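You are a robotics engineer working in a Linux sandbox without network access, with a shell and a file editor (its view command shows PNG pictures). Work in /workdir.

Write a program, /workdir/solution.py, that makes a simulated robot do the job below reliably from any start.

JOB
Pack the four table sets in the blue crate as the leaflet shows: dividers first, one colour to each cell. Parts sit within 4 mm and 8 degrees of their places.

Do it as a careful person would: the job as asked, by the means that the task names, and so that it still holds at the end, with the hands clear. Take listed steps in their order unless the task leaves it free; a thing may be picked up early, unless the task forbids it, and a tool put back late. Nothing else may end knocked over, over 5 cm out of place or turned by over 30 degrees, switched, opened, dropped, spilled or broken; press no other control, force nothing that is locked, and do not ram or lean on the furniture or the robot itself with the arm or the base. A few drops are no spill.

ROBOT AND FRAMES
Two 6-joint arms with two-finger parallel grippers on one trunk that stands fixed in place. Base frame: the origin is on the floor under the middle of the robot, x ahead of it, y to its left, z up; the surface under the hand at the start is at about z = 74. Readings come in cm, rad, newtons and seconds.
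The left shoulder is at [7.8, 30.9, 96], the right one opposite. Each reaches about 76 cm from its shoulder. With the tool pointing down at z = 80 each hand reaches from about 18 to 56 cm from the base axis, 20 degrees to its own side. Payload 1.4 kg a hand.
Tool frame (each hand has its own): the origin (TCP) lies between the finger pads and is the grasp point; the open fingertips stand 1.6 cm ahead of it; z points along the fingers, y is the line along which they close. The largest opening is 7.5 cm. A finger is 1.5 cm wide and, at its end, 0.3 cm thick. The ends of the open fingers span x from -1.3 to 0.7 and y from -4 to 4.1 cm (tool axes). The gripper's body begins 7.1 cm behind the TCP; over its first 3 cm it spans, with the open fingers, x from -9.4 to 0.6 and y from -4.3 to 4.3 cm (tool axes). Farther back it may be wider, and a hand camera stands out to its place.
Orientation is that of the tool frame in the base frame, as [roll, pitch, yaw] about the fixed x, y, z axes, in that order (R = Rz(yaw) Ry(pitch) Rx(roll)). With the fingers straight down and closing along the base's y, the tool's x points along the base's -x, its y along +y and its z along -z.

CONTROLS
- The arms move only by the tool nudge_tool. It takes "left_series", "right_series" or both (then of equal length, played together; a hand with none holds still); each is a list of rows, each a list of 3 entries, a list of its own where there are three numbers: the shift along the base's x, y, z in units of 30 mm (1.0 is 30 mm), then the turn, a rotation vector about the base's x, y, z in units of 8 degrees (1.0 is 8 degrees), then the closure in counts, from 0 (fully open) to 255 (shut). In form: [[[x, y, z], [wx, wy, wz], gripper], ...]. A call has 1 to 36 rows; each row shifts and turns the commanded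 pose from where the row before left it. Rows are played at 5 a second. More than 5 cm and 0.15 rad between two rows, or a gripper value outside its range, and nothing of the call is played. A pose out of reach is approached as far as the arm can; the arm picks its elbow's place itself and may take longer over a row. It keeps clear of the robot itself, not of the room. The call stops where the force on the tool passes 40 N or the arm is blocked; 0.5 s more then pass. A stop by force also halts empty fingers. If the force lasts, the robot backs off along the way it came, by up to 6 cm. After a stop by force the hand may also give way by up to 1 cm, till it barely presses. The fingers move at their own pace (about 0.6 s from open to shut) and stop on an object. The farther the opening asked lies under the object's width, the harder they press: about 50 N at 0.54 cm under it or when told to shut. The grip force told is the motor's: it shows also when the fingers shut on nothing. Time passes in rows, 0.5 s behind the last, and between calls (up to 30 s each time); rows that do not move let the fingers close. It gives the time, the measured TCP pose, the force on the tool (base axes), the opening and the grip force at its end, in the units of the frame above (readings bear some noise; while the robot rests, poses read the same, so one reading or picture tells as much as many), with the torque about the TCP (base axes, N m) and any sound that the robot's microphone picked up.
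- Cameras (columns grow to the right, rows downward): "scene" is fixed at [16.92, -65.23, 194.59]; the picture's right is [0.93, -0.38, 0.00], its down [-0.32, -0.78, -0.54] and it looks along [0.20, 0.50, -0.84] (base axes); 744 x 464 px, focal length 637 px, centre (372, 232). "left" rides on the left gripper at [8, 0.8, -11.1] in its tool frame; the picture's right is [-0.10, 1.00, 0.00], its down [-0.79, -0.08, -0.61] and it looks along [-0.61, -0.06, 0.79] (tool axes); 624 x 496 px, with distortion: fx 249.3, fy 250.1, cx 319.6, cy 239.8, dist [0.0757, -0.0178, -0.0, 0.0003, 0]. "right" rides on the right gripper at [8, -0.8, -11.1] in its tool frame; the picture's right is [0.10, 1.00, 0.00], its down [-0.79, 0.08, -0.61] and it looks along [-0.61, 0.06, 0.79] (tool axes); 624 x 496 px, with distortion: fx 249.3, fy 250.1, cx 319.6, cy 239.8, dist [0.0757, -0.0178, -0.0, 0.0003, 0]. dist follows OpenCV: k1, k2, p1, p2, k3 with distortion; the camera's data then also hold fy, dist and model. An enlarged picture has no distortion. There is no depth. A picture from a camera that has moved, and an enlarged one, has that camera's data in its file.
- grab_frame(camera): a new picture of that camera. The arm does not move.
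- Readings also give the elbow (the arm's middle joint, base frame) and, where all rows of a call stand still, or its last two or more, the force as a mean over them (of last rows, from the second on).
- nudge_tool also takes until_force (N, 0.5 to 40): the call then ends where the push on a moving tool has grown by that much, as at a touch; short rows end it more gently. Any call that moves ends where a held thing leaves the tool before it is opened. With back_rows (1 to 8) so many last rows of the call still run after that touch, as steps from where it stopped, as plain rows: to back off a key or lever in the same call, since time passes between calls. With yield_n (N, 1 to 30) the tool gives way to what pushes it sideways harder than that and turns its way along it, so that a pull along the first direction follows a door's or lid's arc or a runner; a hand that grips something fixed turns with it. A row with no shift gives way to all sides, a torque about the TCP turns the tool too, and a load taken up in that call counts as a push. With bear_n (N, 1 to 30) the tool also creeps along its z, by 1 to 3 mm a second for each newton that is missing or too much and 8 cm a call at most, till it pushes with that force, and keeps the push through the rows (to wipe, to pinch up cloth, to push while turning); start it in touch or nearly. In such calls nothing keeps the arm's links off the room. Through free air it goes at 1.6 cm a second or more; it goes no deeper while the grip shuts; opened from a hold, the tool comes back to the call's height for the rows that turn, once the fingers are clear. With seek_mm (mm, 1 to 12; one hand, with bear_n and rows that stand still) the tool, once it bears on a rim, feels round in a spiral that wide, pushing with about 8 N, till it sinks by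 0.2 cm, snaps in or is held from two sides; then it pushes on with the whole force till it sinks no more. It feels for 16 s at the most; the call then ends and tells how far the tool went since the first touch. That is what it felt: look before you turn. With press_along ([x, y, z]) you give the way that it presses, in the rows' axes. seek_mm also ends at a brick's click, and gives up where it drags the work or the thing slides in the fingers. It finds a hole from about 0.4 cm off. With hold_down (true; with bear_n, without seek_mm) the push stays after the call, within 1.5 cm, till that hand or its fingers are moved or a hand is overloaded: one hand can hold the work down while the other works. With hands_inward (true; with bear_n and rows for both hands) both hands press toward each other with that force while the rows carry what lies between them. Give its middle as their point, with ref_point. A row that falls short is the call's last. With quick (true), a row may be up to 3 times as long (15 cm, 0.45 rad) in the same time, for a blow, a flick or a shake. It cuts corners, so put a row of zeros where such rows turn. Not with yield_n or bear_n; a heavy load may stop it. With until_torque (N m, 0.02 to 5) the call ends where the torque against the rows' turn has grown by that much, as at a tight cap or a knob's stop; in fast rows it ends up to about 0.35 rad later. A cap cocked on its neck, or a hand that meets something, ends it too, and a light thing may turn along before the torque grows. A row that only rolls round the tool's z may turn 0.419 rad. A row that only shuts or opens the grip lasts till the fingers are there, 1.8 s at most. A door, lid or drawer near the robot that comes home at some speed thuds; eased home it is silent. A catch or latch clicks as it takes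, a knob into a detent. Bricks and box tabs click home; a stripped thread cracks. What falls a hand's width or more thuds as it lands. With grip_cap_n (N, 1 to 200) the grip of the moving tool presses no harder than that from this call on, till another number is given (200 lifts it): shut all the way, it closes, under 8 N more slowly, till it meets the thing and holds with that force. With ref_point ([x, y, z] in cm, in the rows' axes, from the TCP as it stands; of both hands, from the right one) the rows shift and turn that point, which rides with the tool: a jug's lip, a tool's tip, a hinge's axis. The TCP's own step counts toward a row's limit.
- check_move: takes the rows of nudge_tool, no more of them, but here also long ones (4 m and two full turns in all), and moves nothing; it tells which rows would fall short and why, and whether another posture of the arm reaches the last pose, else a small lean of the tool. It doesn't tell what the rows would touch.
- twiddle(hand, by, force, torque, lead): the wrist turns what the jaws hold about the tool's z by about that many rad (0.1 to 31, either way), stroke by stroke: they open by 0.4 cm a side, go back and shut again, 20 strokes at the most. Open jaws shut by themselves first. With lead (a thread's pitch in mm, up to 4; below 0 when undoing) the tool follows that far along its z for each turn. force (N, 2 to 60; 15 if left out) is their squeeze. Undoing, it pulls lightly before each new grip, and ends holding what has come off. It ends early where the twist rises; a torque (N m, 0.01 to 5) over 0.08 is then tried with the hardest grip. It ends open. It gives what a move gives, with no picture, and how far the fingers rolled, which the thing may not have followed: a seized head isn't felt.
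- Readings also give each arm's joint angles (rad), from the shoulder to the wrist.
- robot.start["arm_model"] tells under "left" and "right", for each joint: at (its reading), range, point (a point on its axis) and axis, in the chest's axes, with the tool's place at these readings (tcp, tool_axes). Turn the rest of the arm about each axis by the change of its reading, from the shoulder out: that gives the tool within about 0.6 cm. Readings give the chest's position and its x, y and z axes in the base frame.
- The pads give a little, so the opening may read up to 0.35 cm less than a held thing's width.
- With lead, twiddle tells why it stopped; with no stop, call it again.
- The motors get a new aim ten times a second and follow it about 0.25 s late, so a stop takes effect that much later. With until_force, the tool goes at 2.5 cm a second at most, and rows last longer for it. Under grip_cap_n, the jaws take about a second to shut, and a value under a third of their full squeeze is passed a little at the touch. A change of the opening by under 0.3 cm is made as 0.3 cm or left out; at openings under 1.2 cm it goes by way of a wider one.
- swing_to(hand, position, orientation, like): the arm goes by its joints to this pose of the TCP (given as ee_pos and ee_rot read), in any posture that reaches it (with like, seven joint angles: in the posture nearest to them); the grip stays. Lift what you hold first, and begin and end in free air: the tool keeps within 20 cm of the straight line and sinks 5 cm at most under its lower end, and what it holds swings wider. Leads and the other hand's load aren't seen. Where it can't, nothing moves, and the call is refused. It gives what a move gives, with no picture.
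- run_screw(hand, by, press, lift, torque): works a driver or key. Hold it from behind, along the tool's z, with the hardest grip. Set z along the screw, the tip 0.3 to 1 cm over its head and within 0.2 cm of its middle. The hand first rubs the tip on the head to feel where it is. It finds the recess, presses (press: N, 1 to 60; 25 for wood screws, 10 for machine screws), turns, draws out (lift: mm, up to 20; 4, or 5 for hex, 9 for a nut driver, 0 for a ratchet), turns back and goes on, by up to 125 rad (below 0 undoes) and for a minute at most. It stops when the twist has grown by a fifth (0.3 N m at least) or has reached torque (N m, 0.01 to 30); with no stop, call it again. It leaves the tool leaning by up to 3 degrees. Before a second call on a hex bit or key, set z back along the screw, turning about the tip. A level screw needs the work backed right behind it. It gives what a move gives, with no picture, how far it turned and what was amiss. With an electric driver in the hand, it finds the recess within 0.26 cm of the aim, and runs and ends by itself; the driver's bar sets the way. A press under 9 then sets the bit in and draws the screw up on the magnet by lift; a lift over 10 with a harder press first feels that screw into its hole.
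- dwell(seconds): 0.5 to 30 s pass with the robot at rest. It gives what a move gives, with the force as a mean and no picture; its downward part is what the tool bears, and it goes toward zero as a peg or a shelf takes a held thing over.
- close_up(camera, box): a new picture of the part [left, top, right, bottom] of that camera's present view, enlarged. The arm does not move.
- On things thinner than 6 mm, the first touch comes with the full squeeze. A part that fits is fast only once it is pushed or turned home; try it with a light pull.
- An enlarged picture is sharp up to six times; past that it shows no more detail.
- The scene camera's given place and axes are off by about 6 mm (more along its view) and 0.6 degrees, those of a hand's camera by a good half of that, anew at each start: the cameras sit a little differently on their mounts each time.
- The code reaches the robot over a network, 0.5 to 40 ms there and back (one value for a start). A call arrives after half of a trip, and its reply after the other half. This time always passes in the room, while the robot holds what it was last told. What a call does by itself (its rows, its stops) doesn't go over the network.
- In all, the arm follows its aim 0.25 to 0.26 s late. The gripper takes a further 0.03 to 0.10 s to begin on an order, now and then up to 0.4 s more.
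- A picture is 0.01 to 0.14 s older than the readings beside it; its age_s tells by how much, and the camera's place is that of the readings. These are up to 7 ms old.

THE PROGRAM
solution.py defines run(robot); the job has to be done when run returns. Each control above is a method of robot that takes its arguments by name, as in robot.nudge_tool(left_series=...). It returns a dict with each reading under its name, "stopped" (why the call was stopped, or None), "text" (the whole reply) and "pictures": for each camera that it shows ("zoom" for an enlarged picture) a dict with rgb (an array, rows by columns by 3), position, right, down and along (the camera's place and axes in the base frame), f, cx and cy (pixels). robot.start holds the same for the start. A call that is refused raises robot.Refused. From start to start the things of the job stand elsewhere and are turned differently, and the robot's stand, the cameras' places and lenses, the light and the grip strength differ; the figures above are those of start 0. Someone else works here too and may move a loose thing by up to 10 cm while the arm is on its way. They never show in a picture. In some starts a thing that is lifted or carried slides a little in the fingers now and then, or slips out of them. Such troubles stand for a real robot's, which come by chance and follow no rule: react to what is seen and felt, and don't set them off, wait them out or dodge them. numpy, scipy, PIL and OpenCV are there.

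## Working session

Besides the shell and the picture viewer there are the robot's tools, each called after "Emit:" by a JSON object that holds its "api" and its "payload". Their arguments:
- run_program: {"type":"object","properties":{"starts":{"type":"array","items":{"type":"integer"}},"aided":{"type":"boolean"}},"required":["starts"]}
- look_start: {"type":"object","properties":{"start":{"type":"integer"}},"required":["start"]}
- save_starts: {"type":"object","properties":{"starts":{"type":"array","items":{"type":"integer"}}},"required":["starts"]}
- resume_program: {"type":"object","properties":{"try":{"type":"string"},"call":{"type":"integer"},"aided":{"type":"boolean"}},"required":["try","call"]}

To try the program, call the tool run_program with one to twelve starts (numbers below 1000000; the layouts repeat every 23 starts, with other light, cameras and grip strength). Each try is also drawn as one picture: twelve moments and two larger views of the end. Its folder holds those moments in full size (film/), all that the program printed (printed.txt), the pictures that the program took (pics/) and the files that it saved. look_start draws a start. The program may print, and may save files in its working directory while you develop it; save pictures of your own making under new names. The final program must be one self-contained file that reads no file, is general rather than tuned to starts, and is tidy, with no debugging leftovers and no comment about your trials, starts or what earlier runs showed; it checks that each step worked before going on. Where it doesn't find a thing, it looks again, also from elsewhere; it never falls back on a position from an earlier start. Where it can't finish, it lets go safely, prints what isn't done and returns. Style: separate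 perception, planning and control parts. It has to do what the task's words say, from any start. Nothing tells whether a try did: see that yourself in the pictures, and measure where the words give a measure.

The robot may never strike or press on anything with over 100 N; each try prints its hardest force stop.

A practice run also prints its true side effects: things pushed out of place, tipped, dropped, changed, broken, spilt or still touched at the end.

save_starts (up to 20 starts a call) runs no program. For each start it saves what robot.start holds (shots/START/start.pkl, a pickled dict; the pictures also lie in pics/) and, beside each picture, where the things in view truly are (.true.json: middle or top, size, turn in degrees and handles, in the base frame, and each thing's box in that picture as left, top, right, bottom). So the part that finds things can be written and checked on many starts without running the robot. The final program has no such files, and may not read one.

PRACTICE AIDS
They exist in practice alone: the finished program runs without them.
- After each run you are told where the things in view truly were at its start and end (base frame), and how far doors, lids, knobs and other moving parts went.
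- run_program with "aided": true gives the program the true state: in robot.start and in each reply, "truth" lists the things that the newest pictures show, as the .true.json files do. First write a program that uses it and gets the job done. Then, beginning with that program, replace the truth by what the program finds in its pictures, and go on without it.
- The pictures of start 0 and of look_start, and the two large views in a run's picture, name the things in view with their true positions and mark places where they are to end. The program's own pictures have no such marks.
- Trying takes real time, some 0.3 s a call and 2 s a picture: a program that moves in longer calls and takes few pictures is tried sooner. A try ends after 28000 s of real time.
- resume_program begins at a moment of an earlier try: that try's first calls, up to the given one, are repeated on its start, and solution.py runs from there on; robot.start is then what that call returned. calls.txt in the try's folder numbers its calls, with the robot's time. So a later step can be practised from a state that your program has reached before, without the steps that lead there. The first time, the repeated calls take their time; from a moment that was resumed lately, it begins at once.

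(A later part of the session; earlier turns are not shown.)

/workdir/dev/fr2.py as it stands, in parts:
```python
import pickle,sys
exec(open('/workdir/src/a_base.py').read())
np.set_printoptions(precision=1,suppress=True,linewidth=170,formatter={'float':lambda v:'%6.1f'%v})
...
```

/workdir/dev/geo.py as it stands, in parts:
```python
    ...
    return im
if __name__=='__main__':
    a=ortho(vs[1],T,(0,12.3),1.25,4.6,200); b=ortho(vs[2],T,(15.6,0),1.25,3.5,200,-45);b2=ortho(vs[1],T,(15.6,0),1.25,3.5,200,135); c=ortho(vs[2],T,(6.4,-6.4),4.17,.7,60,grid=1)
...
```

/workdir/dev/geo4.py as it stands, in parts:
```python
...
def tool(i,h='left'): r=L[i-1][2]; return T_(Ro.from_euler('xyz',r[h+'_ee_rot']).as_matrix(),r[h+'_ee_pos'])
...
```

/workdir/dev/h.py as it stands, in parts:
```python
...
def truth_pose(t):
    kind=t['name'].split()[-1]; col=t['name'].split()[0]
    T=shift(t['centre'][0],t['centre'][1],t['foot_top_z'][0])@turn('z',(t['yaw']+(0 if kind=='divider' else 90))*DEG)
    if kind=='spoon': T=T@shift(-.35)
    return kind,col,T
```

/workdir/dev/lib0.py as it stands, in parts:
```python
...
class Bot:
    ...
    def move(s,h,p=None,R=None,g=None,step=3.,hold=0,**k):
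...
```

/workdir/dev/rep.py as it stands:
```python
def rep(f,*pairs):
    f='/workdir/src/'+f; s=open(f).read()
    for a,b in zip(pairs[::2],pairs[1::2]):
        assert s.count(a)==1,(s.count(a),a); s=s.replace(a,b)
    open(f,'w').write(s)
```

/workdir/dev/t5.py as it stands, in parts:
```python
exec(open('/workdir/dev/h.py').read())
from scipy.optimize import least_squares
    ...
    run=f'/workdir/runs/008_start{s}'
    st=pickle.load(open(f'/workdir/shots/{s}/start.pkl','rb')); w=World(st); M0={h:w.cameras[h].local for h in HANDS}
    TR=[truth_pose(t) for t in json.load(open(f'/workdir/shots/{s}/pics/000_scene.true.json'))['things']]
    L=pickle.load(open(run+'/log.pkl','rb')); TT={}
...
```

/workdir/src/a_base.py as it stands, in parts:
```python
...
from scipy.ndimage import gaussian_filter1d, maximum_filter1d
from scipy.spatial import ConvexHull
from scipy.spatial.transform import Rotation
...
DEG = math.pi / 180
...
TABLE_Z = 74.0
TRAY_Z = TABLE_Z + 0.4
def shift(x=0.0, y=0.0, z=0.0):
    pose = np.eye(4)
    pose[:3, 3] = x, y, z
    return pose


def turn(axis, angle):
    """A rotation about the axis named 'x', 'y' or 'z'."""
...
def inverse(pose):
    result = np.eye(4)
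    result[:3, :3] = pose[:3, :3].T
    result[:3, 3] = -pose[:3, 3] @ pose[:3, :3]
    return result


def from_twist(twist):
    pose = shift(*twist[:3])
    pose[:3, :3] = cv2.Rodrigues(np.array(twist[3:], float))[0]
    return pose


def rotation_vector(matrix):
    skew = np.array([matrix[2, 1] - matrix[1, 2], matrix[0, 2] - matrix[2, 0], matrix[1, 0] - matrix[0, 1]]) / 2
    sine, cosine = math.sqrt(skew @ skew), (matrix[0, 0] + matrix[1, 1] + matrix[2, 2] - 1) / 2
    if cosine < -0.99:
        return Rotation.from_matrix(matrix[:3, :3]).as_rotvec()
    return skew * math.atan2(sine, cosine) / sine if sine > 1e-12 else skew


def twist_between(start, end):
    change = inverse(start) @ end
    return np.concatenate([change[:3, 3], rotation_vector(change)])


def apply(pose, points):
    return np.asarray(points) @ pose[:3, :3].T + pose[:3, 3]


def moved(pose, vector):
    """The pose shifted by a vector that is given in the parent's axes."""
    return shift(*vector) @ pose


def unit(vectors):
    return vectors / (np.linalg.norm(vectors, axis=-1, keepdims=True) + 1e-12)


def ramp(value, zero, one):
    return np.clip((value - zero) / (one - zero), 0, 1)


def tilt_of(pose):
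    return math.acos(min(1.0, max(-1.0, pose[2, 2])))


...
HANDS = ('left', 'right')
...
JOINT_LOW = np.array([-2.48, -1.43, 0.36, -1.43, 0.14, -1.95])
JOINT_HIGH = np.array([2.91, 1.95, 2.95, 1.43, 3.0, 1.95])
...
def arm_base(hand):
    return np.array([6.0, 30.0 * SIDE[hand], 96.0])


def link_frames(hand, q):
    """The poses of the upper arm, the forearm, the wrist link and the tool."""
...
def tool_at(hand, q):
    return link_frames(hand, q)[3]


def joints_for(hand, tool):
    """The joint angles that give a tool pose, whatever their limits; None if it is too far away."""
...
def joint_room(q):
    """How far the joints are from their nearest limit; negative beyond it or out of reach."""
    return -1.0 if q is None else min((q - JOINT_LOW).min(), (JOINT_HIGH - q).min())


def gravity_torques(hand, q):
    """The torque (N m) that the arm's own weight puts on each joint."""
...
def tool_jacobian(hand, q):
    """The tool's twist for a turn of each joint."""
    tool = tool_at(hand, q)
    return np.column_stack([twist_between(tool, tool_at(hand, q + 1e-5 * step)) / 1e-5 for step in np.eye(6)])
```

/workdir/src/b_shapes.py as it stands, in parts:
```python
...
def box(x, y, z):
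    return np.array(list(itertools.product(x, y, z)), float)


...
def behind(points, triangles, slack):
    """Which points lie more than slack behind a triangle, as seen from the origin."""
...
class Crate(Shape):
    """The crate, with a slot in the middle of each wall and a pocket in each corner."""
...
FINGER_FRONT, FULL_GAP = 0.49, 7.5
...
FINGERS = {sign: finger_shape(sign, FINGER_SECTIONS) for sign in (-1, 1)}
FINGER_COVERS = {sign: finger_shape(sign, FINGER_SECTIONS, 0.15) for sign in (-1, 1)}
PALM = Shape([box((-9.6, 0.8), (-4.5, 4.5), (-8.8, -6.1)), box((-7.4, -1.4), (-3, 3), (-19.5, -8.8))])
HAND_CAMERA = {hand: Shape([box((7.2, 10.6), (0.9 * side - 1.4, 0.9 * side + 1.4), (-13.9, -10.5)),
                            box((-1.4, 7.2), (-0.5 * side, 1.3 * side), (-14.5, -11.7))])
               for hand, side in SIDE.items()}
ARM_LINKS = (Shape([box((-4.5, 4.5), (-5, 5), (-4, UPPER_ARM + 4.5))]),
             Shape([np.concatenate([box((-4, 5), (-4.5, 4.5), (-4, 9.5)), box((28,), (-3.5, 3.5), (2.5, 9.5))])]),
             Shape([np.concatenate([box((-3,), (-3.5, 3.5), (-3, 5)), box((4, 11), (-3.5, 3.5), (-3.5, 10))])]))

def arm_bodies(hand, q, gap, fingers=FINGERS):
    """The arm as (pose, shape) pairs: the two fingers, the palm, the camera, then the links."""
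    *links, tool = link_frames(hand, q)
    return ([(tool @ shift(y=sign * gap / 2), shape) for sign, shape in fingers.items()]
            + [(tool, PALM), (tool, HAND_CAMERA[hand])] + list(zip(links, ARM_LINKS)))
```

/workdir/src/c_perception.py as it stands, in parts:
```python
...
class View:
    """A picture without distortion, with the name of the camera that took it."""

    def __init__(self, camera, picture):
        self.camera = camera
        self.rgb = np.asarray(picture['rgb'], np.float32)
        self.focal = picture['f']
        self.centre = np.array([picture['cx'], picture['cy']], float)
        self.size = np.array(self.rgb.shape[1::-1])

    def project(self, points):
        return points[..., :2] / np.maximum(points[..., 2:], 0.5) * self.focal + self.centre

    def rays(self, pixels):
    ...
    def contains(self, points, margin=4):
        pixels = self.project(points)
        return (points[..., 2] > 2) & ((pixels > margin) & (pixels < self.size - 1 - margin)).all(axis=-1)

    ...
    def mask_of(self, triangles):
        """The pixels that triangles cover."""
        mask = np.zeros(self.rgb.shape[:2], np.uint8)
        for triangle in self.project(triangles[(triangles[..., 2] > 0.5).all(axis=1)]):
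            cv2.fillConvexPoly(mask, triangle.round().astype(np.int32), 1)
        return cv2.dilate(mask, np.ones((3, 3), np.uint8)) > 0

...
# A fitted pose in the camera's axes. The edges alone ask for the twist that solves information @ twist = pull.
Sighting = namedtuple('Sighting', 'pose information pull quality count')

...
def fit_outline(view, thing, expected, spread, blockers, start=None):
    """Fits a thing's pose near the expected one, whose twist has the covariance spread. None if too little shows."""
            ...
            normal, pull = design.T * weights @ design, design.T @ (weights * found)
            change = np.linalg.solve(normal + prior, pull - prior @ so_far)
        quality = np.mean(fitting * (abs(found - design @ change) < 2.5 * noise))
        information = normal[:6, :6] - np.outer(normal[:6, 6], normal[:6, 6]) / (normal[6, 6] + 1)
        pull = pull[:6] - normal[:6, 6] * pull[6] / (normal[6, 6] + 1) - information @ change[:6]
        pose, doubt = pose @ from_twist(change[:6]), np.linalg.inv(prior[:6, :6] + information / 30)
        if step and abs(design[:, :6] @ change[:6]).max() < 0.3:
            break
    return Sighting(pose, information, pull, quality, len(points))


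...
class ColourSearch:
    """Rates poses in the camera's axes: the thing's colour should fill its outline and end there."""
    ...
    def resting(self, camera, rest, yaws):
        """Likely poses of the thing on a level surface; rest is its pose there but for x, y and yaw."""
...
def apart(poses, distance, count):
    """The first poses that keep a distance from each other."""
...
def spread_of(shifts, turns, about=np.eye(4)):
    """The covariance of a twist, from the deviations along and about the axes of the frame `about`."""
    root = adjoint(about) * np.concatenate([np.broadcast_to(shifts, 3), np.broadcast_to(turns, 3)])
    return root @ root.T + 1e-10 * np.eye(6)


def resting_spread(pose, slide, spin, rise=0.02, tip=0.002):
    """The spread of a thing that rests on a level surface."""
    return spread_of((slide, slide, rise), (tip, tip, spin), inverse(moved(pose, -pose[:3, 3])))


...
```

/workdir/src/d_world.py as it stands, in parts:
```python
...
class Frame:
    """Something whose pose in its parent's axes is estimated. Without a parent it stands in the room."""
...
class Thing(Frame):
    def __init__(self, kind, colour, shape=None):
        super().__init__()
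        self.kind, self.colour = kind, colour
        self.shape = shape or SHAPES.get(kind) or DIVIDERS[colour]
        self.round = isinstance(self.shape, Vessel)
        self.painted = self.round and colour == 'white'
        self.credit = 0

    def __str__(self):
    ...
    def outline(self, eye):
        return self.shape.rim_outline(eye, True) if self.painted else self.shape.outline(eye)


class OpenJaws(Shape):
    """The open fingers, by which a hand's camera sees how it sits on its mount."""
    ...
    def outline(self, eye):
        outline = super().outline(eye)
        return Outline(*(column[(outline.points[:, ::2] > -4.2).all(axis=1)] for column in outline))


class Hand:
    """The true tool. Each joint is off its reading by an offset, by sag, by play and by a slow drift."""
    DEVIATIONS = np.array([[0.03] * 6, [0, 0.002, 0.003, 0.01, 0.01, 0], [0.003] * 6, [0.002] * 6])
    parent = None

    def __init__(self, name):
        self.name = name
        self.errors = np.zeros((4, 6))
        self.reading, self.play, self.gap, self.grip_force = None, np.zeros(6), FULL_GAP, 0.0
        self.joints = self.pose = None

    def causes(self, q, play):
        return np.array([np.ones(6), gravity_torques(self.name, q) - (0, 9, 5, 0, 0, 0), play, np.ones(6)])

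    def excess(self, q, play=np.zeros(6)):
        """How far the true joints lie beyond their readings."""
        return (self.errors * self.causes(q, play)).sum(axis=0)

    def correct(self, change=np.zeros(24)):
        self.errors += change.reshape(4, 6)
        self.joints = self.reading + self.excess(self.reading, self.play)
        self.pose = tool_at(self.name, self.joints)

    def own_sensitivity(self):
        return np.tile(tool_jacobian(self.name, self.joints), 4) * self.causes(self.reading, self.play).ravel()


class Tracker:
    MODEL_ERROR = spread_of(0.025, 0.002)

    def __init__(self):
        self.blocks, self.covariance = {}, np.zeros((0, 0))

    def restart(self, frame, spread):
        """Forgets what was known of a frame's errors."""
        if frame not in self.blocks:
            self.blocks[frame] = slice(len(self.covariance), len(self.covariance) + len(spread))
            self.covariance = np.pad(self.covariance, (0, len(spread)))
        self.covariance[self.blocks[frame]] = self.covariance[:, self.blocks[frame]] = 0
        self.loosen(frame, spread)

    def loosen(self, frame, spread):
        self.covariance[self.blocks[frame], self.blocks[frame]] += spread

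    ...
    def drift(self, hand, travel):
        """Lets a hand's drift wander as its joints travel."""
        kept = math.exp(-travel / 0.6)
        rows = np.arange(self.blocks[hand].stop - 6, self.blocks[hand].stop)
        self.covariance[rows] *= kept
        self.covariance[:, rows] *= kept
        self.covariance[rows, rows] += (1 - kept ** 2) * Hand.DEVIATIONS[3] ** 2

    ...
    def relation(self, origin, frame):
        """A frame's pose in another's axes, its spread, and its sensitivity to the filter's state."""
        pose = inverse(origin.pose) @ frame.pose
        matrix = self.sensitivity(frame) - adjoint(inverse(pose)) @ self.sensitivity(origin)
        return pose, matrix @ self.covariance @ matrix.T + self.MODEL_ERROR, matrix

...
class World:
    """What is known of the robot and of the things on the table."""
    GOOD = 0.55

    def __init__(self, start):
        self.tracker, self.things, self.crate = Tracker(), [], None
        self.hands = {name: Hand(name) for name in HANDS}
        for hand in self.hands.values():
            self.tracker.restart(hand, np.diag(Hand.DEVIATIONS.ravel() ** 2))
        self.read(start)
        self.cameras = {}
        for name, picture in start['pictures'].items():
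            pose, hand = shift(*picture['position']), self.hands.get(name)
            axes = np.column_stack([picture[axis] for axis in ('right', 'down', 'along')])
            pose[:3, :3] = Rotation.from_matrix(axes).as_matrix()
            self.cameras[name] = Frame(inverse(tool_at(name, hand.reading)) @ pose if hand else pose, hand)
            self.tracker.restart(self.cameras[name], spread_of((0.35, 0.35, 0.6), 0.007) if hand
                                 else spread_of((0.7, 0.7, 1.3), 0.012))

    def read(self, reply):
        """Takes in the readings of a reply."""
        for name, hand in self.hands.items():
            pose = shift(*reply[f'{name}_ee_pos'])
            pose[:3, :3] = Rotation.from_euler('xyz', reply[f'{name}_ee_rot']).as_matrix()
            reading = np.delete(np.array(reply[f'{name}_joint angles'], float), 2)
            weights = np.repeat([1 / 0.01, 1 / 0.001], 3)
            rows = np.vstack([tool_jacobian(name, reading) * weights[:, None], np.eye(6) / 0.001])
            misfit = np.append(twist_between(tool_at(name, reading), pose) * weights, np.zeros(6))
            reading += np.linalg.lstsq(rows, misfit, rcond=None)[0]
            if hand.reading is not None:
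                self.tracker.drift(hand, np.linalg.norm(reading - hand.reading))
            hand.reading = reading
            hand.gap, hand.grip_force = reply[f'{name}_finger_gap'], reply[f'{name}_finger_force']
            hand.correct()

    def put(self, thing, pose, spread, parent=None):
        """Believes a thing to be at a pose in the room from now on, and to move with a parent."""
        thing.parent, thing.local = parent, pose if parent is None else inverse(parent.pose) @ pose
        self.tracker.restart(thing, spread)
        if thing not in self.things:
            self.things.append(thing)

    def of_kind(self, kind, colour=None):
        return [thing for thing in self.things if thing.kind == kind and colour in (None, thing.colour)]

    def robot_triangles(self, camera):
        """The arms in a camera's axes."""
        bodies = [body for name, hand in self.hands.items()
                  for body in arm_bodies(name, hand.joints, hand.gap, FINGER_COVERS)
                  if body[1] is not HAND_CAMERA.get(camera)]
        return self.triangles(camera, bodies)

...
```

```bash
cd /workdir; df -h . | tail -1; python3 - <<'E'
exec(open('/workdir/dev/rep.py').read())
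s=open('/workdir/src/b_shapes.py').read(); s=s[:s.index('\n\ndef arm_bodies')]; open('/workdir/src/b_shapes.py','w').write(s)
rep('c_perception.py','''    """A picture without distortion, with the name of the camera that took it."""

    def __init__(self, camera, picture):
        self.camera = camera
''','''    """A picture without distortion, with its camera's name and pose, and the arms' triangles in its axes."""

    def __init__(self, camera, picture, pose, robot):
        self.camera, self.pose, self.robot = camera, pose, robot
''')
s=open('/workdir/src/d_world.py').read()
a=s.index('class Hand:'); b=s.index('class Tracker:')
s=s[:a]+'''class Hand:
    """The true tool. Each joint is off its reading by an offset, its gearing, sag, play and a slow drift."""
    DEVIATIONS = np.array([[0.03] * 6, [0.005] * 6, [0, 0.002, 0.004, 0.012, 0.012, 0], [0.002] * 6, [0.002] * 6])

    def __init__(self, name):
        self.name, self.parent = name, Frame()
        self.errors = np.zeros(self.DEVIATIONS.shape)
        self.errors[3] = -0.0013
        self.reading, self.play, self.gap, self.grip_force = None, np.zeros(6), FULL_GAP, 0.0
        self.local = None

    @property
    def pose(self):
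        return self.parent.local @ self.local

    def causes(self, q):
        return np.array([np.ones(6), q - (0, 0.5, 1.5, 1, 1.57, 0), gravity_torques(self.name, q) - (0, 9, 5, 0, 0, 0),
                         self.play, np.ones(6)])

    def excess(self, q):
        """How far the true joints lie beyond their readings."""
        return (self.errors * self.causes(q)).sum(axis=0)

    def correct(self, change=0.0):
        self.errors += np.resize(change, self.errors.shape)
        self.local = tool_at(self.name, self.reading + self.excess(self.reading))

    def own_sensitivity(self):
        return np.tile(tool_jacobian(self.name, self.reading), len(self.errors)) * self.causes(self.reading).ravel()

    def reading_for(self, pose):
        """The joint readings at which the tool truly has a pose; None if it is too far away."""
        q = joints_for(self.name, inverse(self.parent.local) @ pose)
        return None if q is None else q - self.excess(q - self.errors[0])

    def bodies(self, q, gap, fingers=FINGERS):
        """The arm at the readings q, as (pose, shape) pairs: the two fingers, the palm, the camera, the links."""
        *links, tool = (self.parent.local @ frame for frame in link_frames(self.name, q + self.excess(q)))
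        return ([(tool @ shift(y=sign * gap / 2), shape) for sign, shape in fingers.items()]
                + [(tool, PALM), (tool, HAND_CAMERA[self.name])] + list(zip(links, ARM_LINKS)))


'''+s[b:]
s=s.replace('Hand.DEVIATIONS[3] ** 2','Hand.DEVIATIONS[-1] ** 2')
s=s.replace('''            self.tracker.restart(hand, np.diag''','''            self.tracker.restart(hand.parent, spread_of(0.2, (0.008, 0.008, 0.001), shift(*arm_base(hand.name))))
            self.tracker.restart(hand, np.diag''')
a=s.index('    def robot_triangles'); 
s=s[:a]+'''    def view(self, camera, picture):
        """A picture that was taken just now."""
        bodies = [body for hand in self.hands.values() for body in hand.bodies(hand.reading, hand.gap, FINGER_COVERS)
                  if body[1] is not HAND_CAMERA.get(camera)]
        pose = self.cameras[camera].pose
        return View(camera, picture, pose, triangles_from(pose, bodies))

    def blockers(self, view, thing, pose):
        """The triangles that may hide a thing at a pose, both in a camera's axes."""
        middle, bodies = apply(pose, thing.shape.middle), []
        for other in self.things:
            centre = apply(inverse(view.pose) @ other.pose, other.shape.middle)
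            nearest = middle * np.clip(centre @ middle / (middle @ middle), 0, 1)
            if other is not thing and np.linalg.norm(centre - nearest) < other.shape.radius + thing.shape.radius:
                bodies.append((other.pose, other.shape))
        return np.concatenate([view.robot, triangles_from(view.pose, bodies)])

    def absorb(self, view, thing, sighting):
        self.tracker.absorb(self.cameras[view.camera], thing, sighting)
        view.pose = self.cameras[view.camera].pose

    def see_jaws(self, view):
        """Corrects a hand camera's mount by the open fingers in its picture."""
        jaws = self.jaws[view.camera]
        expected, spread, _ = self.tracker.relation(self.cameras[view.camera], jaws)
        sighting = fit_outline(view, jaws, expected, spread, np.zeros((0, 3, 3)))
        if sighting and sighting.quality > self.GOOD:
            self.absorb(view, jaws, sighting)

    def fit(self, view, thing, expected, spread):
        """Fits a thing near a pose in the camera's axes. None if too little of it shows."""
        if not view.contains(apply(expected, thing.shape.cloud[::10])).any():
            return None
        blockers = self.blockers(view, thing, expected)
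        sighting = fit_outline(view, thing, expected, spread, blockers)
        if sighting and sighting.quality < 0.8 and np.trace(spread[:3, :3]) > 0.6:
            search = ColourSearch(view, thing, expected[2, 3], view.mask_of(view.robot))
            second = fit_outline(view, thing, expected, spread, blockers, search.near(expected, spread))
            if second and second.quality * second.count > sighting.quality * sighting.count:
                return second
        return sighting

    def observe(self, view, thing, slack=None):
        """Updates by a thing in a picture; if it isn't where expected, it may have moved by the spread slack.

        True if it was found, False if not, None if the picture doesn't show its place."""
        expected, spread, _ = self.tracker.relation(self.cameras[view.camera], thing)
        sighting = self.fit(view, thing, expected, spread)
        if sighting is None:
            return None
        if slack is not None and (sighting.quality < 0.85 or sighting.surprise > self.SURPRISE):
            second = self.fit(view, thing, expected, spread + slack)
            if second and second.quality > self.GOOD and (second.quality > sighting.quality + 0.12
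                                                          or sighting.surprise > self.SURPRISE):
                self.tracker.loosen(thing, slack)
                sighting = second
        if sighting.quality < self.GOOD or sighting.surprise > self.SURPRISE:
            return False
        self.absorb(view, thing, sighting)
        return True

    def candidates(self, view, thing, rests, yaws):
        """Poses in the room at which a picture may show a thing resting, apart from the other known things."""
        known = [(other.pose, other.shape) for other in self.things if other not in (thing, self.crate)]
        hidden = view.mask_of(np.concatenate([view.robot, triangles_from(view.pose, known)]))
        search = ColourSearch(view, thing, 1.15 * (view.pose[2, 3] - TRAY_Z - 4), hidden)
        for rest in rests:
            spread = resting_spread(rest, 0.5, SPIN_DOUBT[thing.kind], 0.1, 0.02)
            for pose in search.resting(view.pose, rest, yaws):
                sighting = fit_outline(view, thing, pose, spread, self.blockers(view, thing, pose))
                if sighting and sighting.quality > self.GOOD:
                    yield come_to_rest(view.pose @ sighting.pose, rest, view.pose[:3, 3])

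    def support(self, views, thing, pose):
        """How well several pictures agree that a thing rests near a pose, and the pose that they agree on."""
        spread = resting_spread(pose, 0.35, SPIN_DOUBT[thing.kind], 0.25, 0.025)
        information = np.linalg.inv(resting_spread(pose, 1.0, SPIN_DOUBT[thing.kind]))
        pull, votes = np.zeros(6), []
        for view in views:
            sighting = self.fit(view, thing, inverse(view.pose) @ pose, spread)
            if sighting is None:
                continue
            shown = sighting.count / len(thing.outline(inverse(sighting.pose)[:3, 3]).points)
            votes.append(shown * max(-0.3, sighting.quality - 0.015 * sighting.surprise - 0.5))
            if votes[-1] > 0:
                weight = np.linalg.solve(np.eye(6) + sighting.information @ spread, sighting.information)
                information += weight
                pull += weight @ twist_between(pose, view.pose @ sighting.pose)
        return sum(votes) - 0.7 * max(votes + [0]), pose @ from_twist(np.linalg.solve(information, pull))

    def discover(self, views, wanted):
        """Adds things that several pictures show standing; wanted gives the number for each kind and colour."""
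        found = []
        for (kind, colour), number in wanted.items():
            if len(self.of_kind(kind, colour)) < number:
                sample = Thing(kind, colour)
                poses = [pose for view in views
                         for pose in self.candidates(view, sample, [shift(z=TRAY_Z)], STANDING_YAWS[kind])]
                found += [(*self.support(views, sample, pose), Thing(kind, colour))
                          for pose in apart(np.array(poses), 0.7, 20)]
        for score, pose, thing in sorted(found, key=lambda entry: -entry[0]):
            if (score > 0.2 and len(self.of_kind(thing.kind, thing.colour)) < wanted[thing.kind, thing.colour]
                    and not any(overlap(thing, pose, other) for other in self.things)):
                self.put(thing, pose, resting_spread(pose, 0.4, SPIN_DOUBT[thing.kind], 0.05,
                                                     0.003 if thing.round else 0.03))

    def discover_crate(self, view):
        crate = Thing('crate', 'blue')
        for pose in self.candidates(view, crate, [shift(z=TABLE_Z)], STANDING_YAWS['crate']):
            sighting = self.fit(view, crate, inverse(view.pose) @ pose, spread_of(1.0, 0.03))
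            if sighting and sighting.quality * sighting.count > 100:
                self.crate = self.crate or crate
                self.put(self.crate, pose, resting_spread(pose, 3.0, 0.05, 0.05))
                return self.observe(view, self.crate)
        return False


STANDING_YAWS = {'crate': (-45 * DEG, 45 * DEG), 'divider': (65 * DEG, 115 * DEG), 'spoon': (-10 * DEG, 10 * DEG),
                 'dish': (0, 0), 'bowl': (0, 0), 'cup': (0, 0)}
SPIN_DOUBT = {'crate': 0.03, 'divider': 0.03, 'spoon': 0.1, 'dish': 0.002, 'bowl': 0.002, 'cup': 0.002}


def triangles_from(camera, bodies):
    """The triangles of (pose, shape) pairs in a camera's axes."""
    return np.concatenate([np.zeros((0, 3, 3))]
                          + [apply(inverse(camera) @ pose, shape.triangles) for pose, shape in bodies])


def come_to_rest(pose, rest, eye):
    """A seen pose, given the tilt of a resting pose and slid along its line of sight to that one's height."""
    ray, spin = pose[:3, 3] - eye, pose @ inverse(rest)
    x, y, _ = eye + ray * (rest[2, 3] - eye[2]) / ray[2]
    return shift(x, y) @ turn('z', math.atan2(spin[1, 0], spin[0, 0])) @ rest


def overlap(thing, pose, other):
    """Whether a thing at a pose would stand where another one is."""
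    def covers(shape, frame, point):
        return (abs(apply(inverse(frame), point)[:2]) < shape.corners[:, :2].max(axis=0) + 1.0).all()
    return covers(other.shape, other.pose, pose[:3, 3]) or covers(thing.shape, pose, other.pose[:3, 3])
'''
s=s.replace('    GOOD = 0.55\n','    GOOD, SURPRISE = 0.55, 30\n').replace('''                                 else spread_of((0.7, 0.7, 1.3), 0.012))
''','''                                 else spread_of((0.7, 0.7, 1.3), 0.012))
        self.jaws = {name: Thing('jaws', 'dark', OpenJaws()) for name in HANDS}
        for name, jaws in self.jaws.items():
            jaws.parent = self.hands[name]
            self.tracker.restart(jaws, spread_of(0.04, 0.005))
''').replace('        self.credit = 0\n','')
open('/workdir/src/d_world.py','w').write(s)
rep('c_perception.py',"""Sighting = namedtuple('Sighting', 'pose information pull quality count')""","""# Of count visible points the share quality lies on edges; surprise is the squared deviation from the expected pose.
Sighting = namedtuple('Sighting', 'pose information pull quality count surprise')""",
"""    return Sighting(pose, information, pull, quality, len(points))""","""    twist = twist_between(expected, pose)
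    return Sighting(pose, information, pull, quality, len(points), twist @ prior[:6, :6] @ twist)""")
E
cat > src/e_planning.py <<'E'


# ======================================================================================================
# PLANNING
# ======================================================================================================

LIFT = 6.5
FINGERS_DOWN = turn('y', math.pi)
FINGER_APEX, FINGER_WEDGE = np.array([FINGER_FRONT, 0, 2.73]), 41.4 * DEG

# ------------------------------------------------------------------------------------------------------
# The leaflet: where each part belongs, in the crate's axes
# ------------------------------------------------------------------------------------------------------

Place = namedtuple('Place', 'kind colour local')
CELL_COLOURS = {(1, 1): 'green', (1, -1): 'white', (-1, 1): 'white', (-1, -1): 'green'}
FOOT_HEIGHTS = {'dish': Crate.FLOOR, 'bowl': Crate.FLOOR + 0.4, 'cup': Crate.FLOOR + 0.8}


def leaflet_steps():
    steps = [[Place('divider', 'yellow', shift(z=Crate.FLOOR) @ turn('z', 90 * DEG))],
             [Place('divider', 'red', shift(z=Crate.FLOOR))]]
    for kind, height in FOOT_HEIGHTS.items():
        steps.append([Place(kind, colour, shift(x * Crate.CELL, y * Crate.CELL, height))
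                      for (x, y), colour in CELL_COLOURS.items()])
    steps.append([Place('spoon', colour,
                        shift(x * Crate.POCKET, y * Crate.POCKET, Crate.FLOOR) @ turn('z', math.atan2(y, x)))
                  for (x, y), colour in CELL_COLOURS.items()])
    return steps


def symmetries(thing):
    """The turns about its z that leave a thing looking the same."""
    count = 24 if thing.round else 2 if thing.kind == 'divider' else 1
    return [turn('z', 2 * math.pi * k / count) for k in range(count)]


# ------------------------------------------------------------------------------------------------------
# Grasps
# ------------------------------------------------------------------------------------------------------

# The tool's pose in a part's axes as the fingers close and once they have squared the part; the gap that
# they come with, hold at and leave with; and how much less the grasp is liked than the best.
Grasp = namedtuple('Grasp', 'closing holding entry_gap width exit_gap cost')


def pinch(depth, tilt):
    """The tool reaching down over an edge that runs along x, tilted along the edge toward its camera."""
    apex_depth = depth + 1.33 * math.cos(tilt - 24 * DEG)
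    sideways = apex_depth * (math.tan(tilt) + math.tan(tilt - FINGER_WEDGE)) / 2
    return shift(sideways, 0, -apex_depth) @ FINGERS_DOWN @ turn('y', -tilt) @ shift(*-FINGER_APEX)


def tilt_cost(tilt):
    return ((tilt - 8 * DEG) / (30 * DEG)) ** 2


def grasps_for(thing):
    flips = np.eye(4), turn('z', math.pi)
    if thing.kind == 'divider':
        for offset, tilt, lean in itertools.product((-3, 3, -6.5, -9.5), (5 * DEG, 22 * DEG, 35 * DEG),
                                                    np.array([0, -10, 10, -20, 20, -30, 30]) * DEG):
            closing = shift(offset, 0, 3.3) @ turn('x', lean) @ shift(z=0.9) @ pinch(1.9, tilt)
            yield Grasp(closing, shift(offset, 0, 4.2) @ pinch(1.9, tilt), 2.4, 0.3, 1.6,
                        tilt_cost(tilt) + (offset / 7) ** 2 + abs(lean) / (8 * DEG))
    elif thing.kind == 'spoon':
        for tilt, flip in itertools.product(np.array([-10, 5, 20, 35, 50, 62]) * DEG, flips):
            pose = shift(0.35, 0, 10.2) @ turn('z', 90 * DEG) @ flip @ FINGERS_DOWN @ turn('y', -tilt) @ shift(0.9, 0, 0.9)
            yield Grasp(pose, pose, 3.2, 1.1, 2.6, tilt_cost(tilt))
    elif thing.kind == 'cup':
        for tilt in np.array([0, 12, 24, 35, 44]) * DEG:
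            pose = shift(z=thing.shape.rim_z) @ pinch(1.3, tilt)
            yield Grasp(pose, pose, FULL_GAP, 5.8, 6.8, tilt_cost(tilt))
    else:
        lean, depth = {'dish': (20 * DEG, 1.0), 'bowl': (10 * DEG, 1.7)}[thing.kind]
        for tilt, flip in itertools.product(np.array([5, 20, 32]) * DEG, flips):
            pose = shift(0, thing.shape.rim_radius, thing.shape.rim_z) @ turn('x', -lean) @ flip @ pinch(depth, tilt)
            yield Grasp(pose, pose, 1.9, 0.35, 0.9 if thing.kind == 'dish' else 1.4, tilt_cost(tilt))


# ------------------------------------------------------------------------------------------------------
# Free space
# ------------------------------------------------------------------------------------------------------

class Surroundings:
    """What an arm has to keep clear of: the table, the things, and the leaflet that leans back behind the crate."""

    def __init__(self, world, ignored=(), floor=TRAY_Z):
        self.floor = floor
        clouds = [apply(thing.pose, thing.shape.cloud) for thing in world.things if thing not in ignored]
        if world.crate is not None:
            y, z = np.meshgrid(np.arange(-24, 24.1), np.arange(36.0))
            foot = max([apply(thing.pose, thing.shape.corners)[:, 0].max() for thing in world.things
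                        if thing.parent is None] + [world.crate.pose[0, 3] + Crate.HALF + 1])
            clouds.append(np.stack([foot + 0.3 * z, world.crate.pose[1, 3] + y, TABLE_Z + z], axis=2).reshape(-1, 3))
        self.points = np.concatenate(clouds + [np.zeros((1, 3))])
        self.tree = KDTree(self.points)

    def clearance(self, bodies, limit=2.0):
        """The least distance of (pose, shape) pairs from everything, up to a limit."""
        for pose, shape in bodies:
            limit = min(limit, (shape.corners @ pose[2, :3]).min() + pose[2, 3] - self.floor)
            near = self.tree.query_ball_point(apply(pose, shape.middle), shape.radius + max(limit, 0))
            if near and limit > 0:
                points = apply(inverse(pose), self.points[near])
                limit = min(solid.distance(points, limit) for solid in shape.solids)
        return limit

    def arm_clearance(self, hand, q, gap, load=None, limit=2.0):
        """The clearance of an arm and of the thing that it holds."""
        bodies = hand.bodies(q, gap)
        if load is not None:
            bodies.append((bodies[2][0] @ load.local, load.shape))
        return self.clearance(bodies, limit)


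def way_out(tool):
    """The direction in which fingers leave a part: as near to straight up as the plane between them allows."""
    return unit(Z - tool[2, 1] * tool[:3, 1])


def posture_cost(hand, tool):
    """How awkward it is to come down to a tool pose and to go up from it; infinite if impossible."""
    room = 1.0
    for lift in (0 * Z, LIFT * Z, 4 * way_out(tool)):
        room = min(room, joint_room(hand.reading_for(moved(tool, lift))))
        if room < 0.035:
            return math.inf
    return 1.5 * ramp(room, 0.3, 0.035) ** 2


Stance = namedtuple('Stance', 'cost tool')


def best_stance(hand, surroundings, tools, gap, preference=lambda tool: 0.0):
    """The best of several tool poses, by posture and by clearance."""
    best = Stance(math.inf, None)
    for stance in sorted((Stance(posture_cost(hand, tool) + preference(tool), tool) for tool in tools),
                         key=lambda stance: stance.cost):
        if stance.cost >= best.cost:
            break
        bodies = hand.bodies(hand.reading_for(stance.tool), gap)
        clearance = min(surroundings.clearance(bodies[:2], 1.0), surroundings.clearance(bodies[2:]) / 2 - 0.15)
        cost = stance.cost + 3 * ramp(clearance, 0.8, 0.0) ** 2
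        if clearance > 0.02 and cost < best.cost:
            best = Stance(cost, stance.tool)
    return best


Transfer = namedtuple('Transfer', 'cost hand grasp pick drop')


def plan_transfer(world, thing, goal, hands=HANDS, start=None):
    """The best hand and grasp to take a thing to a goal pose, with the tool's poses at both ends."""
    surroundings, start = Surroundings(world, [thing]), thing.pose if start is None else start
    best = Transfer(math.inf, None, None, None, None)
    for grasp, name in itertools.product(sorted(grasps_for(thing), key=lambda grasp: grasp.cost), hands):
        if grasp.cost >= best.cost:
            break
        hand = world.hands[name]
        pick = best_stance(hand, surroundings, [start @ spin @ grasp.closing for spin in symmetries(thing)],
                           grasp.entry_gap)
        if grasp.cost + pick.cost < best.cost:
            drop = best_stance(hand, surroundings, [goal @ spin @ grasp.holding for spin in symmetries(thing)],
                               grasp.exit_gap)
            if grasp.cost + pick.cost + drop.cost < best.cost:
                best = Transfer(grasp.cost + pick.cost + drop.cost, hand, grasp, pick.tool, drop.tool)
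    return best


def plan_path(hand, surroundings, goal, gap, load=None):
    """Joint readings that lead to a goal, arching up and drawing in no more than it takes to keep clear."""
    start = hand.reading
    shares = np.linspace(0, 1, 3 + int(max(abs(goal - start) * (50, 45, 35, 25, 18, 16)) / 1.5))
    wanted = 0.9 * min(surroundings.arm_clearance(hand, q, gap, load) for q in (start, goal))
    wanted = wanted + (1.8 - wanted) * ramp(np.minimum(shares, 1 - shares) * len(shares), 1, 5)
    arch = np.sin(ramp(np.minimum(shares, 1 - shares), 0, 0.25) * math.pi / 2)
    best = -math.inf, None
    for rise, fold in ((0, 0), (0.06, 0), (0.12, 0), (0.2, 0), (0.08, 0.3), (0.2, 0.3), (0.35, 0), (0.35, 0.4),
                       (0.2, 0.7), (0.5, 0.7)):
        detour = np.array([0, -rise - fold / 2, fold, rise - fold / 2, 0, 0])
        path = np.clip(start + shares[:, None] * (goal - start) + arch[:, None] * detour, JOINT_LOW, JOINT_HIGH)
        spare = 0.0
        for q, distance in zip(path[1:-1], wanted[1:-1]):
            spare = min(spare, surroundings.arm_clearance(hand, q, gap, load) - distance)
            if spare <= best[0]:
                break
        if spare > best[0]:
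            best = spare, path
        if spare >= 0:
            break
    return best[1]


def parking_joints(world, hand):
    """A folded posture beside the work that hides the least of it from the scene camera."""
    middle = (45, 15, TRAY_Z) if world.crate is None else world.crate.pose[:3, 3]
    camera = world.cameras['scene'].pose
    points = apply(inverse(camera), box((-12, 0, 12), (-12, 0, 12), (4,)) + middle)
    postures = [np.array([-outward * DEG, -0.1, 1.85, 1.25, math.pi / 2, 0]) for outward in (50, 70, 90, 35)]
    return min(postures, key=lambda q: behind(points, triangles_from(camera, hand.bodies(q, FULL_GAP)), 0).sum())


def viewpoints(hand, surroundings, target, distances, count, used=()):
    """Postures from which a hand's camera has a target above the fingers, steeply and from different sides."""
    eye, sight = np.array([8.0, 0, -11.1]), unit(np.array([-0.3, 0, 1]))
    toward = target - arm_base(hand.name)
    options = []
    for distance, swing, tilt, roll in itertools.product(distances, (0, -50, 50), (0, 15, 30, 45, 60),
                                                         (0, -35, 35, -70, 70)):
        axes = (turn('z', math.atan2(toward[1], toward[0]) + swing * DEG) @ turn('y', -tilt * DEG)
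                @ turn('z', (roll - swing) * DEG) @ FINGERS_DOWN)
        q = hand.reading_for(shift(*target) @ axes @ shift(*-(eye + distance * sight)))
        if joint_room(q) > 0.05 and q[2] < 2.2 and surroundings.arm_clearance(hand, q, FULL_GAP, limit=4) > 3.5:
            options.append((q, 2.5 * (1 + apply(axes, sight)[2]) + 0.002 * (abs(roll) + abs(swing))))
    chosen = list(used)
    for _ in range(count if options else 0):
        chosen.append(max(options, key=lambda option: min(
            [np.linalg.norm((option[0] - q) * (1.5, 1, 1, 1, 1, 0.5)) for q in chosen] + [1.0]) - option[1])[0])
    return chosen[len(used):]
E
cat > src/f_control.py <<'E'


# ======================================================================================================
# CONTROL
# ======================================================================================================

class Blocked(Exception):
    """A move was stopped short."""


class Drive:
    """Commands for one arm. Friction makes each joint rest short of its command, so the command leads the goal."""

    def __init__(self, hand):
        self.hand, self.command, self.closure = hand, hand.reading, 0
        self.in_step = False
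        self.heading = np.zeros(6)
        self.friction = np.ones((2, 6))

    def usual_lead(self, q):
        torques = abs(gravity_torques(self.hand.name, q))
        return np.array([4.5, 2.0, 6.0, 8.5, 9.0, 9.0]) / 1000 + torques * np.array([0, 2.0, 2.0, 7.0, 10.0, 0]) / 1000

    def commands_along(self, path):
        """The commands under which the readings follow a path."""
        commands, reached, lead = [], self.hand.reading.copy(), self.command - self.hand.reading
        for q in path:
            moving = abs(q - reached) > 0.0012
            heading = np.where(moving, np.sign(q - reached), self.heading)
            needed = self.usual_lead(q) * np.where(heading > 0, *self.friction)
            onward = (heading == self.heading) & (abs(q - self.hand.reading) < 0.15)
            lead = np.where(moving, heading * np.where(onward, np.clip(heading * lead, 0.8 * needed, 2.5 * needed),
                                                       needed), lead)
            reached, self.heading = np.where(moving, q, reached), heading
            commands.append(np.clip(reached + lead, JOINT_LOW, JOINT_HIGH))
        return commands

    def learn(self, before):
        """Learns the friction from how far the joints that have just moved rest behind their command."""
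        q = self.hand.reading
        share = np.clip(self.heading * (self.command - q) / self.usual_lead(q), 0.3, 2.5)
        for row, sign in zip(self.friction, (1, -1)):
            row += 0.25 * (share - row) * ((self.heading == sign) & (sign * (q - before) > 0.004))

    def rows(self, commands, stride):
        """Rows for nudge_tool that pass through the commands, moving by about stride in each."""
        poses = [tool_at(self.hand.name, q) for q in [self.command] + commands]
        steps = [twist_between(*pair) for pair in zip(poses, poses[1:])]
        lengths = np.cumsum([0] + [max(np.linalg.norm(step[:3]), 32 * np.linalg.norm(step[3:])) + 1e-6 for step in steps])
        count = math.ceil(lengths[-1] / stride) + (3 if lengths[-1] > 2 * stride else 0)
        paces = np.minimum(np.minimum(np.arange(1, count + 1) / 2, np.arange(count, 0, -1) ** 1.5 / 6), 1)
        rows, last = [], poses[0]
        for length in np.cumsum(paces) / paces.sum() * lengths[-1]:
            q = [np.interp(length, lengths, joint) for joint in np.transpose([self.command] + commands)]
            pose = tool_at(self.hand.name, q)
            rows.append([((pose[:3, 3] - last[:3, 3]) / 3).tolist(),
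                         (rotation_vector(pose @ inverse(last)) / (8 * DEG)).tolist(), self.closure])
            last = pose
        self.command = commands[-1]
        return rows

    def pause(self, count):
        return [[[0, 0, 0], [0, 0, 0], self.closure]] * count


class Rig:
    """The robot's controls, in terms of true poses."""

    def __init__(self, robot, world):
        self.robot, self.world = robot, world
        self.drives = {hand: Drive(hand) for hand in world.hands.values()}

    def call(self, control, **arguments):
        reply = getattr(self.robot, control)(**arguments)
        self.world.read(reply, {hand: drive.command for hand, drive in self.drives.items()})
        return reply

    def picture(self, camera, target=None, radius=0.0):
        """A new view without distortion: the whole field, or enlarged round a target."""
        lens = self.robot.start['pictures'][camera]
        size = np.array(lens['rgb'].shape[1::-1], float)
        middle, half = size / 2, size / 2
        if target is not None:
            point = apply(inverse(self.world.cameras[camera].pose), target)
            half = half * np.clip(radius * lens['f'] / point[2] / half[1], 1 / 6, 1)
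            middle = np.clip(point[:2] / point[2] * lens['f'] + (lens['cx'], lens['cy']), half, size - half)
        reply = self.robot.close_up(camera=camera, box=np.concatenate([middle - half, middle + half]).round(2).tolist())
        return self.world.view(camera, reply['pictures']['zoom'])

    def get_in_step(self, hand):
        """Makes the arm's command known, by sending the arm to where it is. It must be in free air."""
        drive = self.drives[hand]
        if not drive.in_step:
            drive.command = np.clip(hand.reading, JOINT_LOW, JOINT_HIGH)
            pose = tool_at(hand.name, drive.command)
            self.call('swing_to', hand=hand.name, position=pose[:3, 3].tolist(),
                      orientation=Rotation.from_matrix(pose[:3, :3]).as_euler('xyz').tolist())
            drive.in_step = True

    def play(self, hand, rows, **options):
        drive = self.drives[hand]
        for first in range(0, len(rows), 36):
            reply = self.call('nudge_tool', **{f'{hand.name}_series': rows[first:first + 36]}, **options)
            if reply['stopped'] or 'out of reach' in reply['text']:
                drive.command, drive.in_step = hand.reading, False
                raise Blocked(reply['stopped'] or 'out of reach')

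    def follow(self, hand, path, stride=3.6):
        """Moves along joint readings and waits till the arm rests."""
        drive, before = self.drives[hand], hand.reading
        self.play(hand, drive.rows(drive.commands_along(path), stride) + drive.pause(3))
        drive.learn(before)

    def line(self, hand, goal, stride=1.5):
        """Moves the tool straight to a pose."""
        twist = twist_between(hand.pose, goal)
        count = math.ceil(max(np.linalg.norm(twist[:3]), 20 * np.linalg.norm(twist[3:])) / 0.4 + 1e-9)
        path = [hand.reading_for(hand.pose @ from_twist(twist * k / count)) for k in range(1, count + 1)]
        if any(q is None for q in path):
            raise Blocked('out of reach')
        self.follow(hand, path, stride)

    def settle(self, hand, goal, points, tolerance, tries=4):
        """Moves to a pose, and corrects till points that ride with the tool are sideways within the tolerance."""
        for _ in range(tries):
            misses = (apply(hand.pose, points) - apply(goal, points)) * (1, 1, 0.5)
            if np.linalg.norm(misses, axis=-1).max() < tolerance:
                break
            self.line(hand, goal)

    def set_gap(self, hand, gap):
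        """Sets the opening that the fingers take in the next move."""
        self.drives[hand].closure = round(255 * (1 - gap / FULL_GAP))

    def grip(self, hand, gap, **options):
        self.set_gap(hand, gap)
        self.play(hand, self.drives[hand].pause(2), **options)
E
python3 - <<'E'
exec(open('/workdir/dev/rep.py').read())
rep('a_base.py','import ConvexHull','import ConvexHull, KDTree')
rep('d_world.py','''    def read(self, reply):
        """Takes in the readings of a reply."""''','''    def read(self, reply, commands=None):
        """Takes in the readings of a reply; the joints' commands tell on which side of their play they lie."""''','''            hand.reading = reading
''','''                hand.play = np.clip((commands[hand] - reading) / (0.002, 0.01, 0.01, 0.008, 0.008, 0.008), -1, 1)
            hand.reading = reading
''','if hand.reading is not None:','if commands:')
E
cat > dev/t6.py <<'E'
exec(open('/workdir/dev/h.py').read())
def truth_world(s):
    st=pickle.load(open(f'/workdir/shots/{s}/start.pkl','rb')); w=World(st)
    for t in json.load(open(f'/workdir/shots/{s}/pics/000_scene.true.json'))['things']:
        k,c,T=truth_pose(t); w.put(Thing(k,c),T,spread_of(.1,.01))
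    w.crate=w.things[0]
    y=w.of_kind('divider','yellow')[0].pose@turn('z',90*DEG)
    for k,c,T in [('bowl',c,y@shift(a,b)) for c,a,b in(('white',-22,9.5),('green',-9.8,9.5),('green',-22,-2.3),('white',-9.8,-2.3))]+[('spoon',c,y@shift(a,-12.8)) for c,a in(('white',-23.85),('green',-18.25),('white',-12.65),('green',-7.05))]+[('cup','green',shift(*(a*w.of_kind('cup','white')[0].pose[:3,3]+(1-a)*w.of_kind('cup','white')[1].pose[:3,3]))) for a in(1/3,2/3)]:
        if all(np.linalg.norm(t.pose[:3,3]-T[:3,3])>5 for t in w.of_kind(k,c)): w.put(Thing(k,c),T,spread_of(.1,.01))
    return w
if __name__=='__main__':
  for s in map(int,sys.argv[1:]):
    w=truth_world(s); t0=time.time(); out=''
    for step in leaflet_steps():
        out+=' '+step[0].kind[:3]+':'
        for col in dict.fromkeys(p.colour for p in step):
            ps=[p for p in step if p.colour==col]; ts=w.of_kind(step[0].kind,col)
            C={(t,i):plan_transfer(w,t,w.crate.pose@p.local) for t in ts for i,p in enumerate(ps)}
            best=min(itertools.permutations(ts),key=lambda o:sum(min(C[t,i].cost,50) for i,t in enumerate(o)))
            for i,t in enumerate(best):
                c=C[t,i]; out+=' %s%.1f'%(c.hand.name[0] if c.hand else '',c.cost)
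                if t.kind=='divider' and c.hand: out+='(o%.0f t%.0f l%.0f)'%(c.grasp.holding[0,3],180-tilt_of(c.grasp.holding)/DEG,abs(math.asin(c.pick[2,1]))/DEG)
                w.put(t,w.crate.pose@ps[i].local,spread_of(.1,.01),w.crate)
    print(s,len(w.things),w.crate.pose[:2,3].round(),out,'%.0fs'%(time.time()-t0),flush=True)
E
python3 dev/t6.py 0 1 2 3 4 5 6 7 8 9 10 11 > /tmp/a.txt & python3 dev/t6.py 12 13 14 15 16 17 18 19 20 21 22 > /tmp/b.txt; wait; cat /tmp/a.txt /tmp/b.txt
```

```text
/dev/vda        252G  1.7G   80G   3% /
0 19 [44. 12.]  div: r1.1(o-3 t22 l0) div: r2.2(o-3 t22 l10) dis: l2.7 l2.7 l2.7 inf bow: l0.1 r0.1 r0.1 l0.1 cup: l0.4 l0.6 l0.4 l0.6 spo: inf r0.0 r1.4 r1.1 2s
1 19 [44. 27.]  div: l2.7(o-7 t22 l10) div: l4.2(o-3 t22 l30) dis: l2.7 l2.7 l2.7 inf bow: l0.1 l0.1 l0.1 l0.1 cup: l0.9 l0.9 l0.8 l1.6 spo: l0.8 inf r3.2 l0.8 2s
2 19 [51.  7.]  div: r3.5(o-3 t35 l10) div: r3.5(o-3 t35 l20) dis: l2.7 l2.7 l2.7 inf bow: l1.7 r0.1 l0.4 r0.1 cup: l0.8 l0.9 l0.9 l0.8 spo: inf r0.2 inf r0.8 1s
3 19 [40.  7.]  div: r0.3(o-4 t5 l0) div: r0.7(o-4 t5 l0) dis: l2.7 l2.7 l2.7 inf bow: l0.1 r0.1 l0.1 r0.1 cup: l0.2 l0.5 l0.8 l0.2 spo: inf r0.0 r3.2 r0.2 2s
4 19 [49. 22.]  div: l5.0(o-7 t22 l30) div: l6.2(o-7 t35 l30) dis: l2.7 l2.7 l2.7 inf bow: l0.1 l0.1 l0.1 l1.2 cup: l1.1 l1.5 l0.9 l1.9 spo: l3.2 inf r4.2 l2.0 2s
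5 19 [50. 22.]  div: l5.0(o-7 t22 l30) div: l6.8(o-7 t35 l30) dis: l2.7 l2.7 l2.7 inf bow: l0.1 l0.1 l1.2 l0.1 cup: l1.5 l1.1 l0.9 l1.9 spo: l2.6 inf r3.6 l2.0 2s
6 19 [44.  7.]  div: r1.3(o-3 t22 l0) div: r1.7(o-3 t22 l10) dis: l2.7 l2.7 l2.7 inf bow: l0.6 r0.1 r0.1 l0.1 cup: l0.4 l0.8 l0.4 l0.8 spo: inf r0.0 inf r0.8 2s
7 19 [50. 27.]  div: l4.4(o-3 t35 l20) div: l5.2(o-3 t35 l30) dis: l2.7 l2.7 l2.7 inf bow: l0.1 l0.1 l0.1 l0.1 cup: l1.1 l1.6 inf l0.9 spo: l2.0 inf r4.6 l0.8 1s
8 19 [41. 12.]  div: r0.6(o-3 t22 l0) div: r1.7(o-3 t22 l10) dis: l2.7 l2.7 l2.7 inf bow: l0.1 r0.1 l0.1 r0.1 cup: l0.4 l0.8 l0.4 l0.8 spo: inf r0.0 r1.3 r1.4 2s
9 19 [44. 12.]  div: r0.5(o-3 t22 l0) div: r1.7(o-3 t22 l10) dis: l2.7 l2.7 l2.7 inf bow: l0.1 l0.1 r0.1 l0.1 cup: l0.4 l0.8 l0.4 l0.8 spo: l4.5 r0.1 r1.6 r1.0 2s
10 19 [50.  7.]  div: r4.4(o-3 t35 l20) div: r3.1(o-3 t22 l20) dis: l2.7 l2.7 l2.7 inf bow: l2.1 r0.1 l0.1 r0.1 cup: l0.8 l0.9 l0.9 l0.8 spo: inf r0.1 inf r0.8 1s
11 19 [50. 27.]  div: l4.2(o-7 t22 l20) div: l5.6(o-7 t22 l30) dis: l2.7 l2.7 l2.7 inf bow: l0.1 l0.1 l0.1 l0.1 cup: l1.1 l1.6 inf l0.9 spo: l2.0 inf r4.6 l0.8 1s
12 19 [44. 17.]  div: r1.9(o-3 t35 l0) div: r2.9(o-7 t35 l10) dis: l2.7 l2.7 l2.7 inf bow: l0.1 l0.1 r0.6 l0.1 cup: l0.4 l0.7 l0.9 l0.9 spo: l3.2 r0.8 r2.4 l2.0 2s
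13 19 [44. 22.]  div: r2.2(o-7 t35 l0) div: l4.2(o-3 t22 l30) dis: l2.7 l2.7 l2.7 inf bow: l0.1 l0.1 l0.1 l0.1 cup: l0.8 l0.9 l0.8 l0.9 spo: l2.0 r2.6 r2.0 l0.8 2s
14 19 [50. 12.]  div: r3.4(o-3 t35 l10) div: r3.5(o-3 t35 l20) dis: l2.7 l2.7 l2.7 inf bow: l0.6 r0.1 l0.1 r1.0 cup: l0.9 l1.0 l0.9 l0.8 spo: inf r0.4 inf inf 2s
15 19 [43. 22.]  div: r2.9(o-7 t35 l0) div: l4.9(o-3 t35 l30) dis: l2.7 l2.7 l2.7 inf bow: l0.1 l0.1 l0.1 l0.1 cup: l0.7 l0.9 l0.8 l0.9 spo: l2.0 r2.1 r2.0 l1.3 2s
16 19 [54. 27.]  div: l4.4(o-7 t22 l20) div: l4.8(o-7 t22 l30) dis: l2.7 l2.7 l2.7 inf bow: l0.1 l0.1 l0.1 l0.1 cup: l1.0 l1.6 inf l0.9 spo: l2.6 inf inf l0.8 1s
17 19 [49. 17.]  div: r4.2(o-7 t35 l0) div: r4.5(o-10 t35 l10) dis: l2.7 l2.7 l2.7 inf bow: l0.1 l0.1 l0.1 l1.2 cup: l0.4 l0.4 l0.9 l0.4 spo: l3.2 r2.3 r2.9 l2.0 2s
18 19 [40. 12.]  div: r0.4(o-3 t22 l0) div: r0.8(o-3 t22 l0) dis: l2.7 l2.7 l2.7 inf bow: l0.1 l0.1 r0.1 l0.1 cup: l0.2 l0.6 l0.4 l0.8 spo: l3.2 r0.0 r2.1 r0.9 2s
19 19 [44. 17.]  div: r2.0(o-3 t35 l0) div: r2.9(o-7 t35 l10) dis: l2.7 l2.7 l2.7 inf bow: l0.1 l0.1 r0.6 l0.1 cup: l0.4 l0.8 l0.8 l0.9 spo: l3.2 r0.8 r2.5 l2.0 2s
20 19 [50. 22.]  div: l5.0(o-7 t22 l30) div: l7.0(o-7 t35 l30) dis: l2.7 l2.7 l2.7 inf bow: l0.1 l0.1 l1.2 l0.1 cup: l1.5 l1.1 l0.9 l1.9 spo: l2.6 inf r3.6 l2.0 2s
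21 19 [44. 27.]  div: l2.5(o-7 t22 l10) div: l3.1(o-3 t22 l20) dis: l2.7 l2.7 l2.7 inf bow: l0.1 l0.1 l0.1 l0.1 cup: l0.9 l0.9 l0.8 l1.6 spo: l0.8 inf r3.2 l0.6 2s
22 19 [44. 22.]  div: r2.1(o-7 t35 l0) div: l4.2(o-3 t22 l30) dis: l2.7 l2.7 l2.7 inf bow: l0.1 l0.1 l0.1 l0.1 cup: l0.8 l0.9 l0.8 l0.9 spo: l2.0 r2.7 r2.0 l0.8 2s
```

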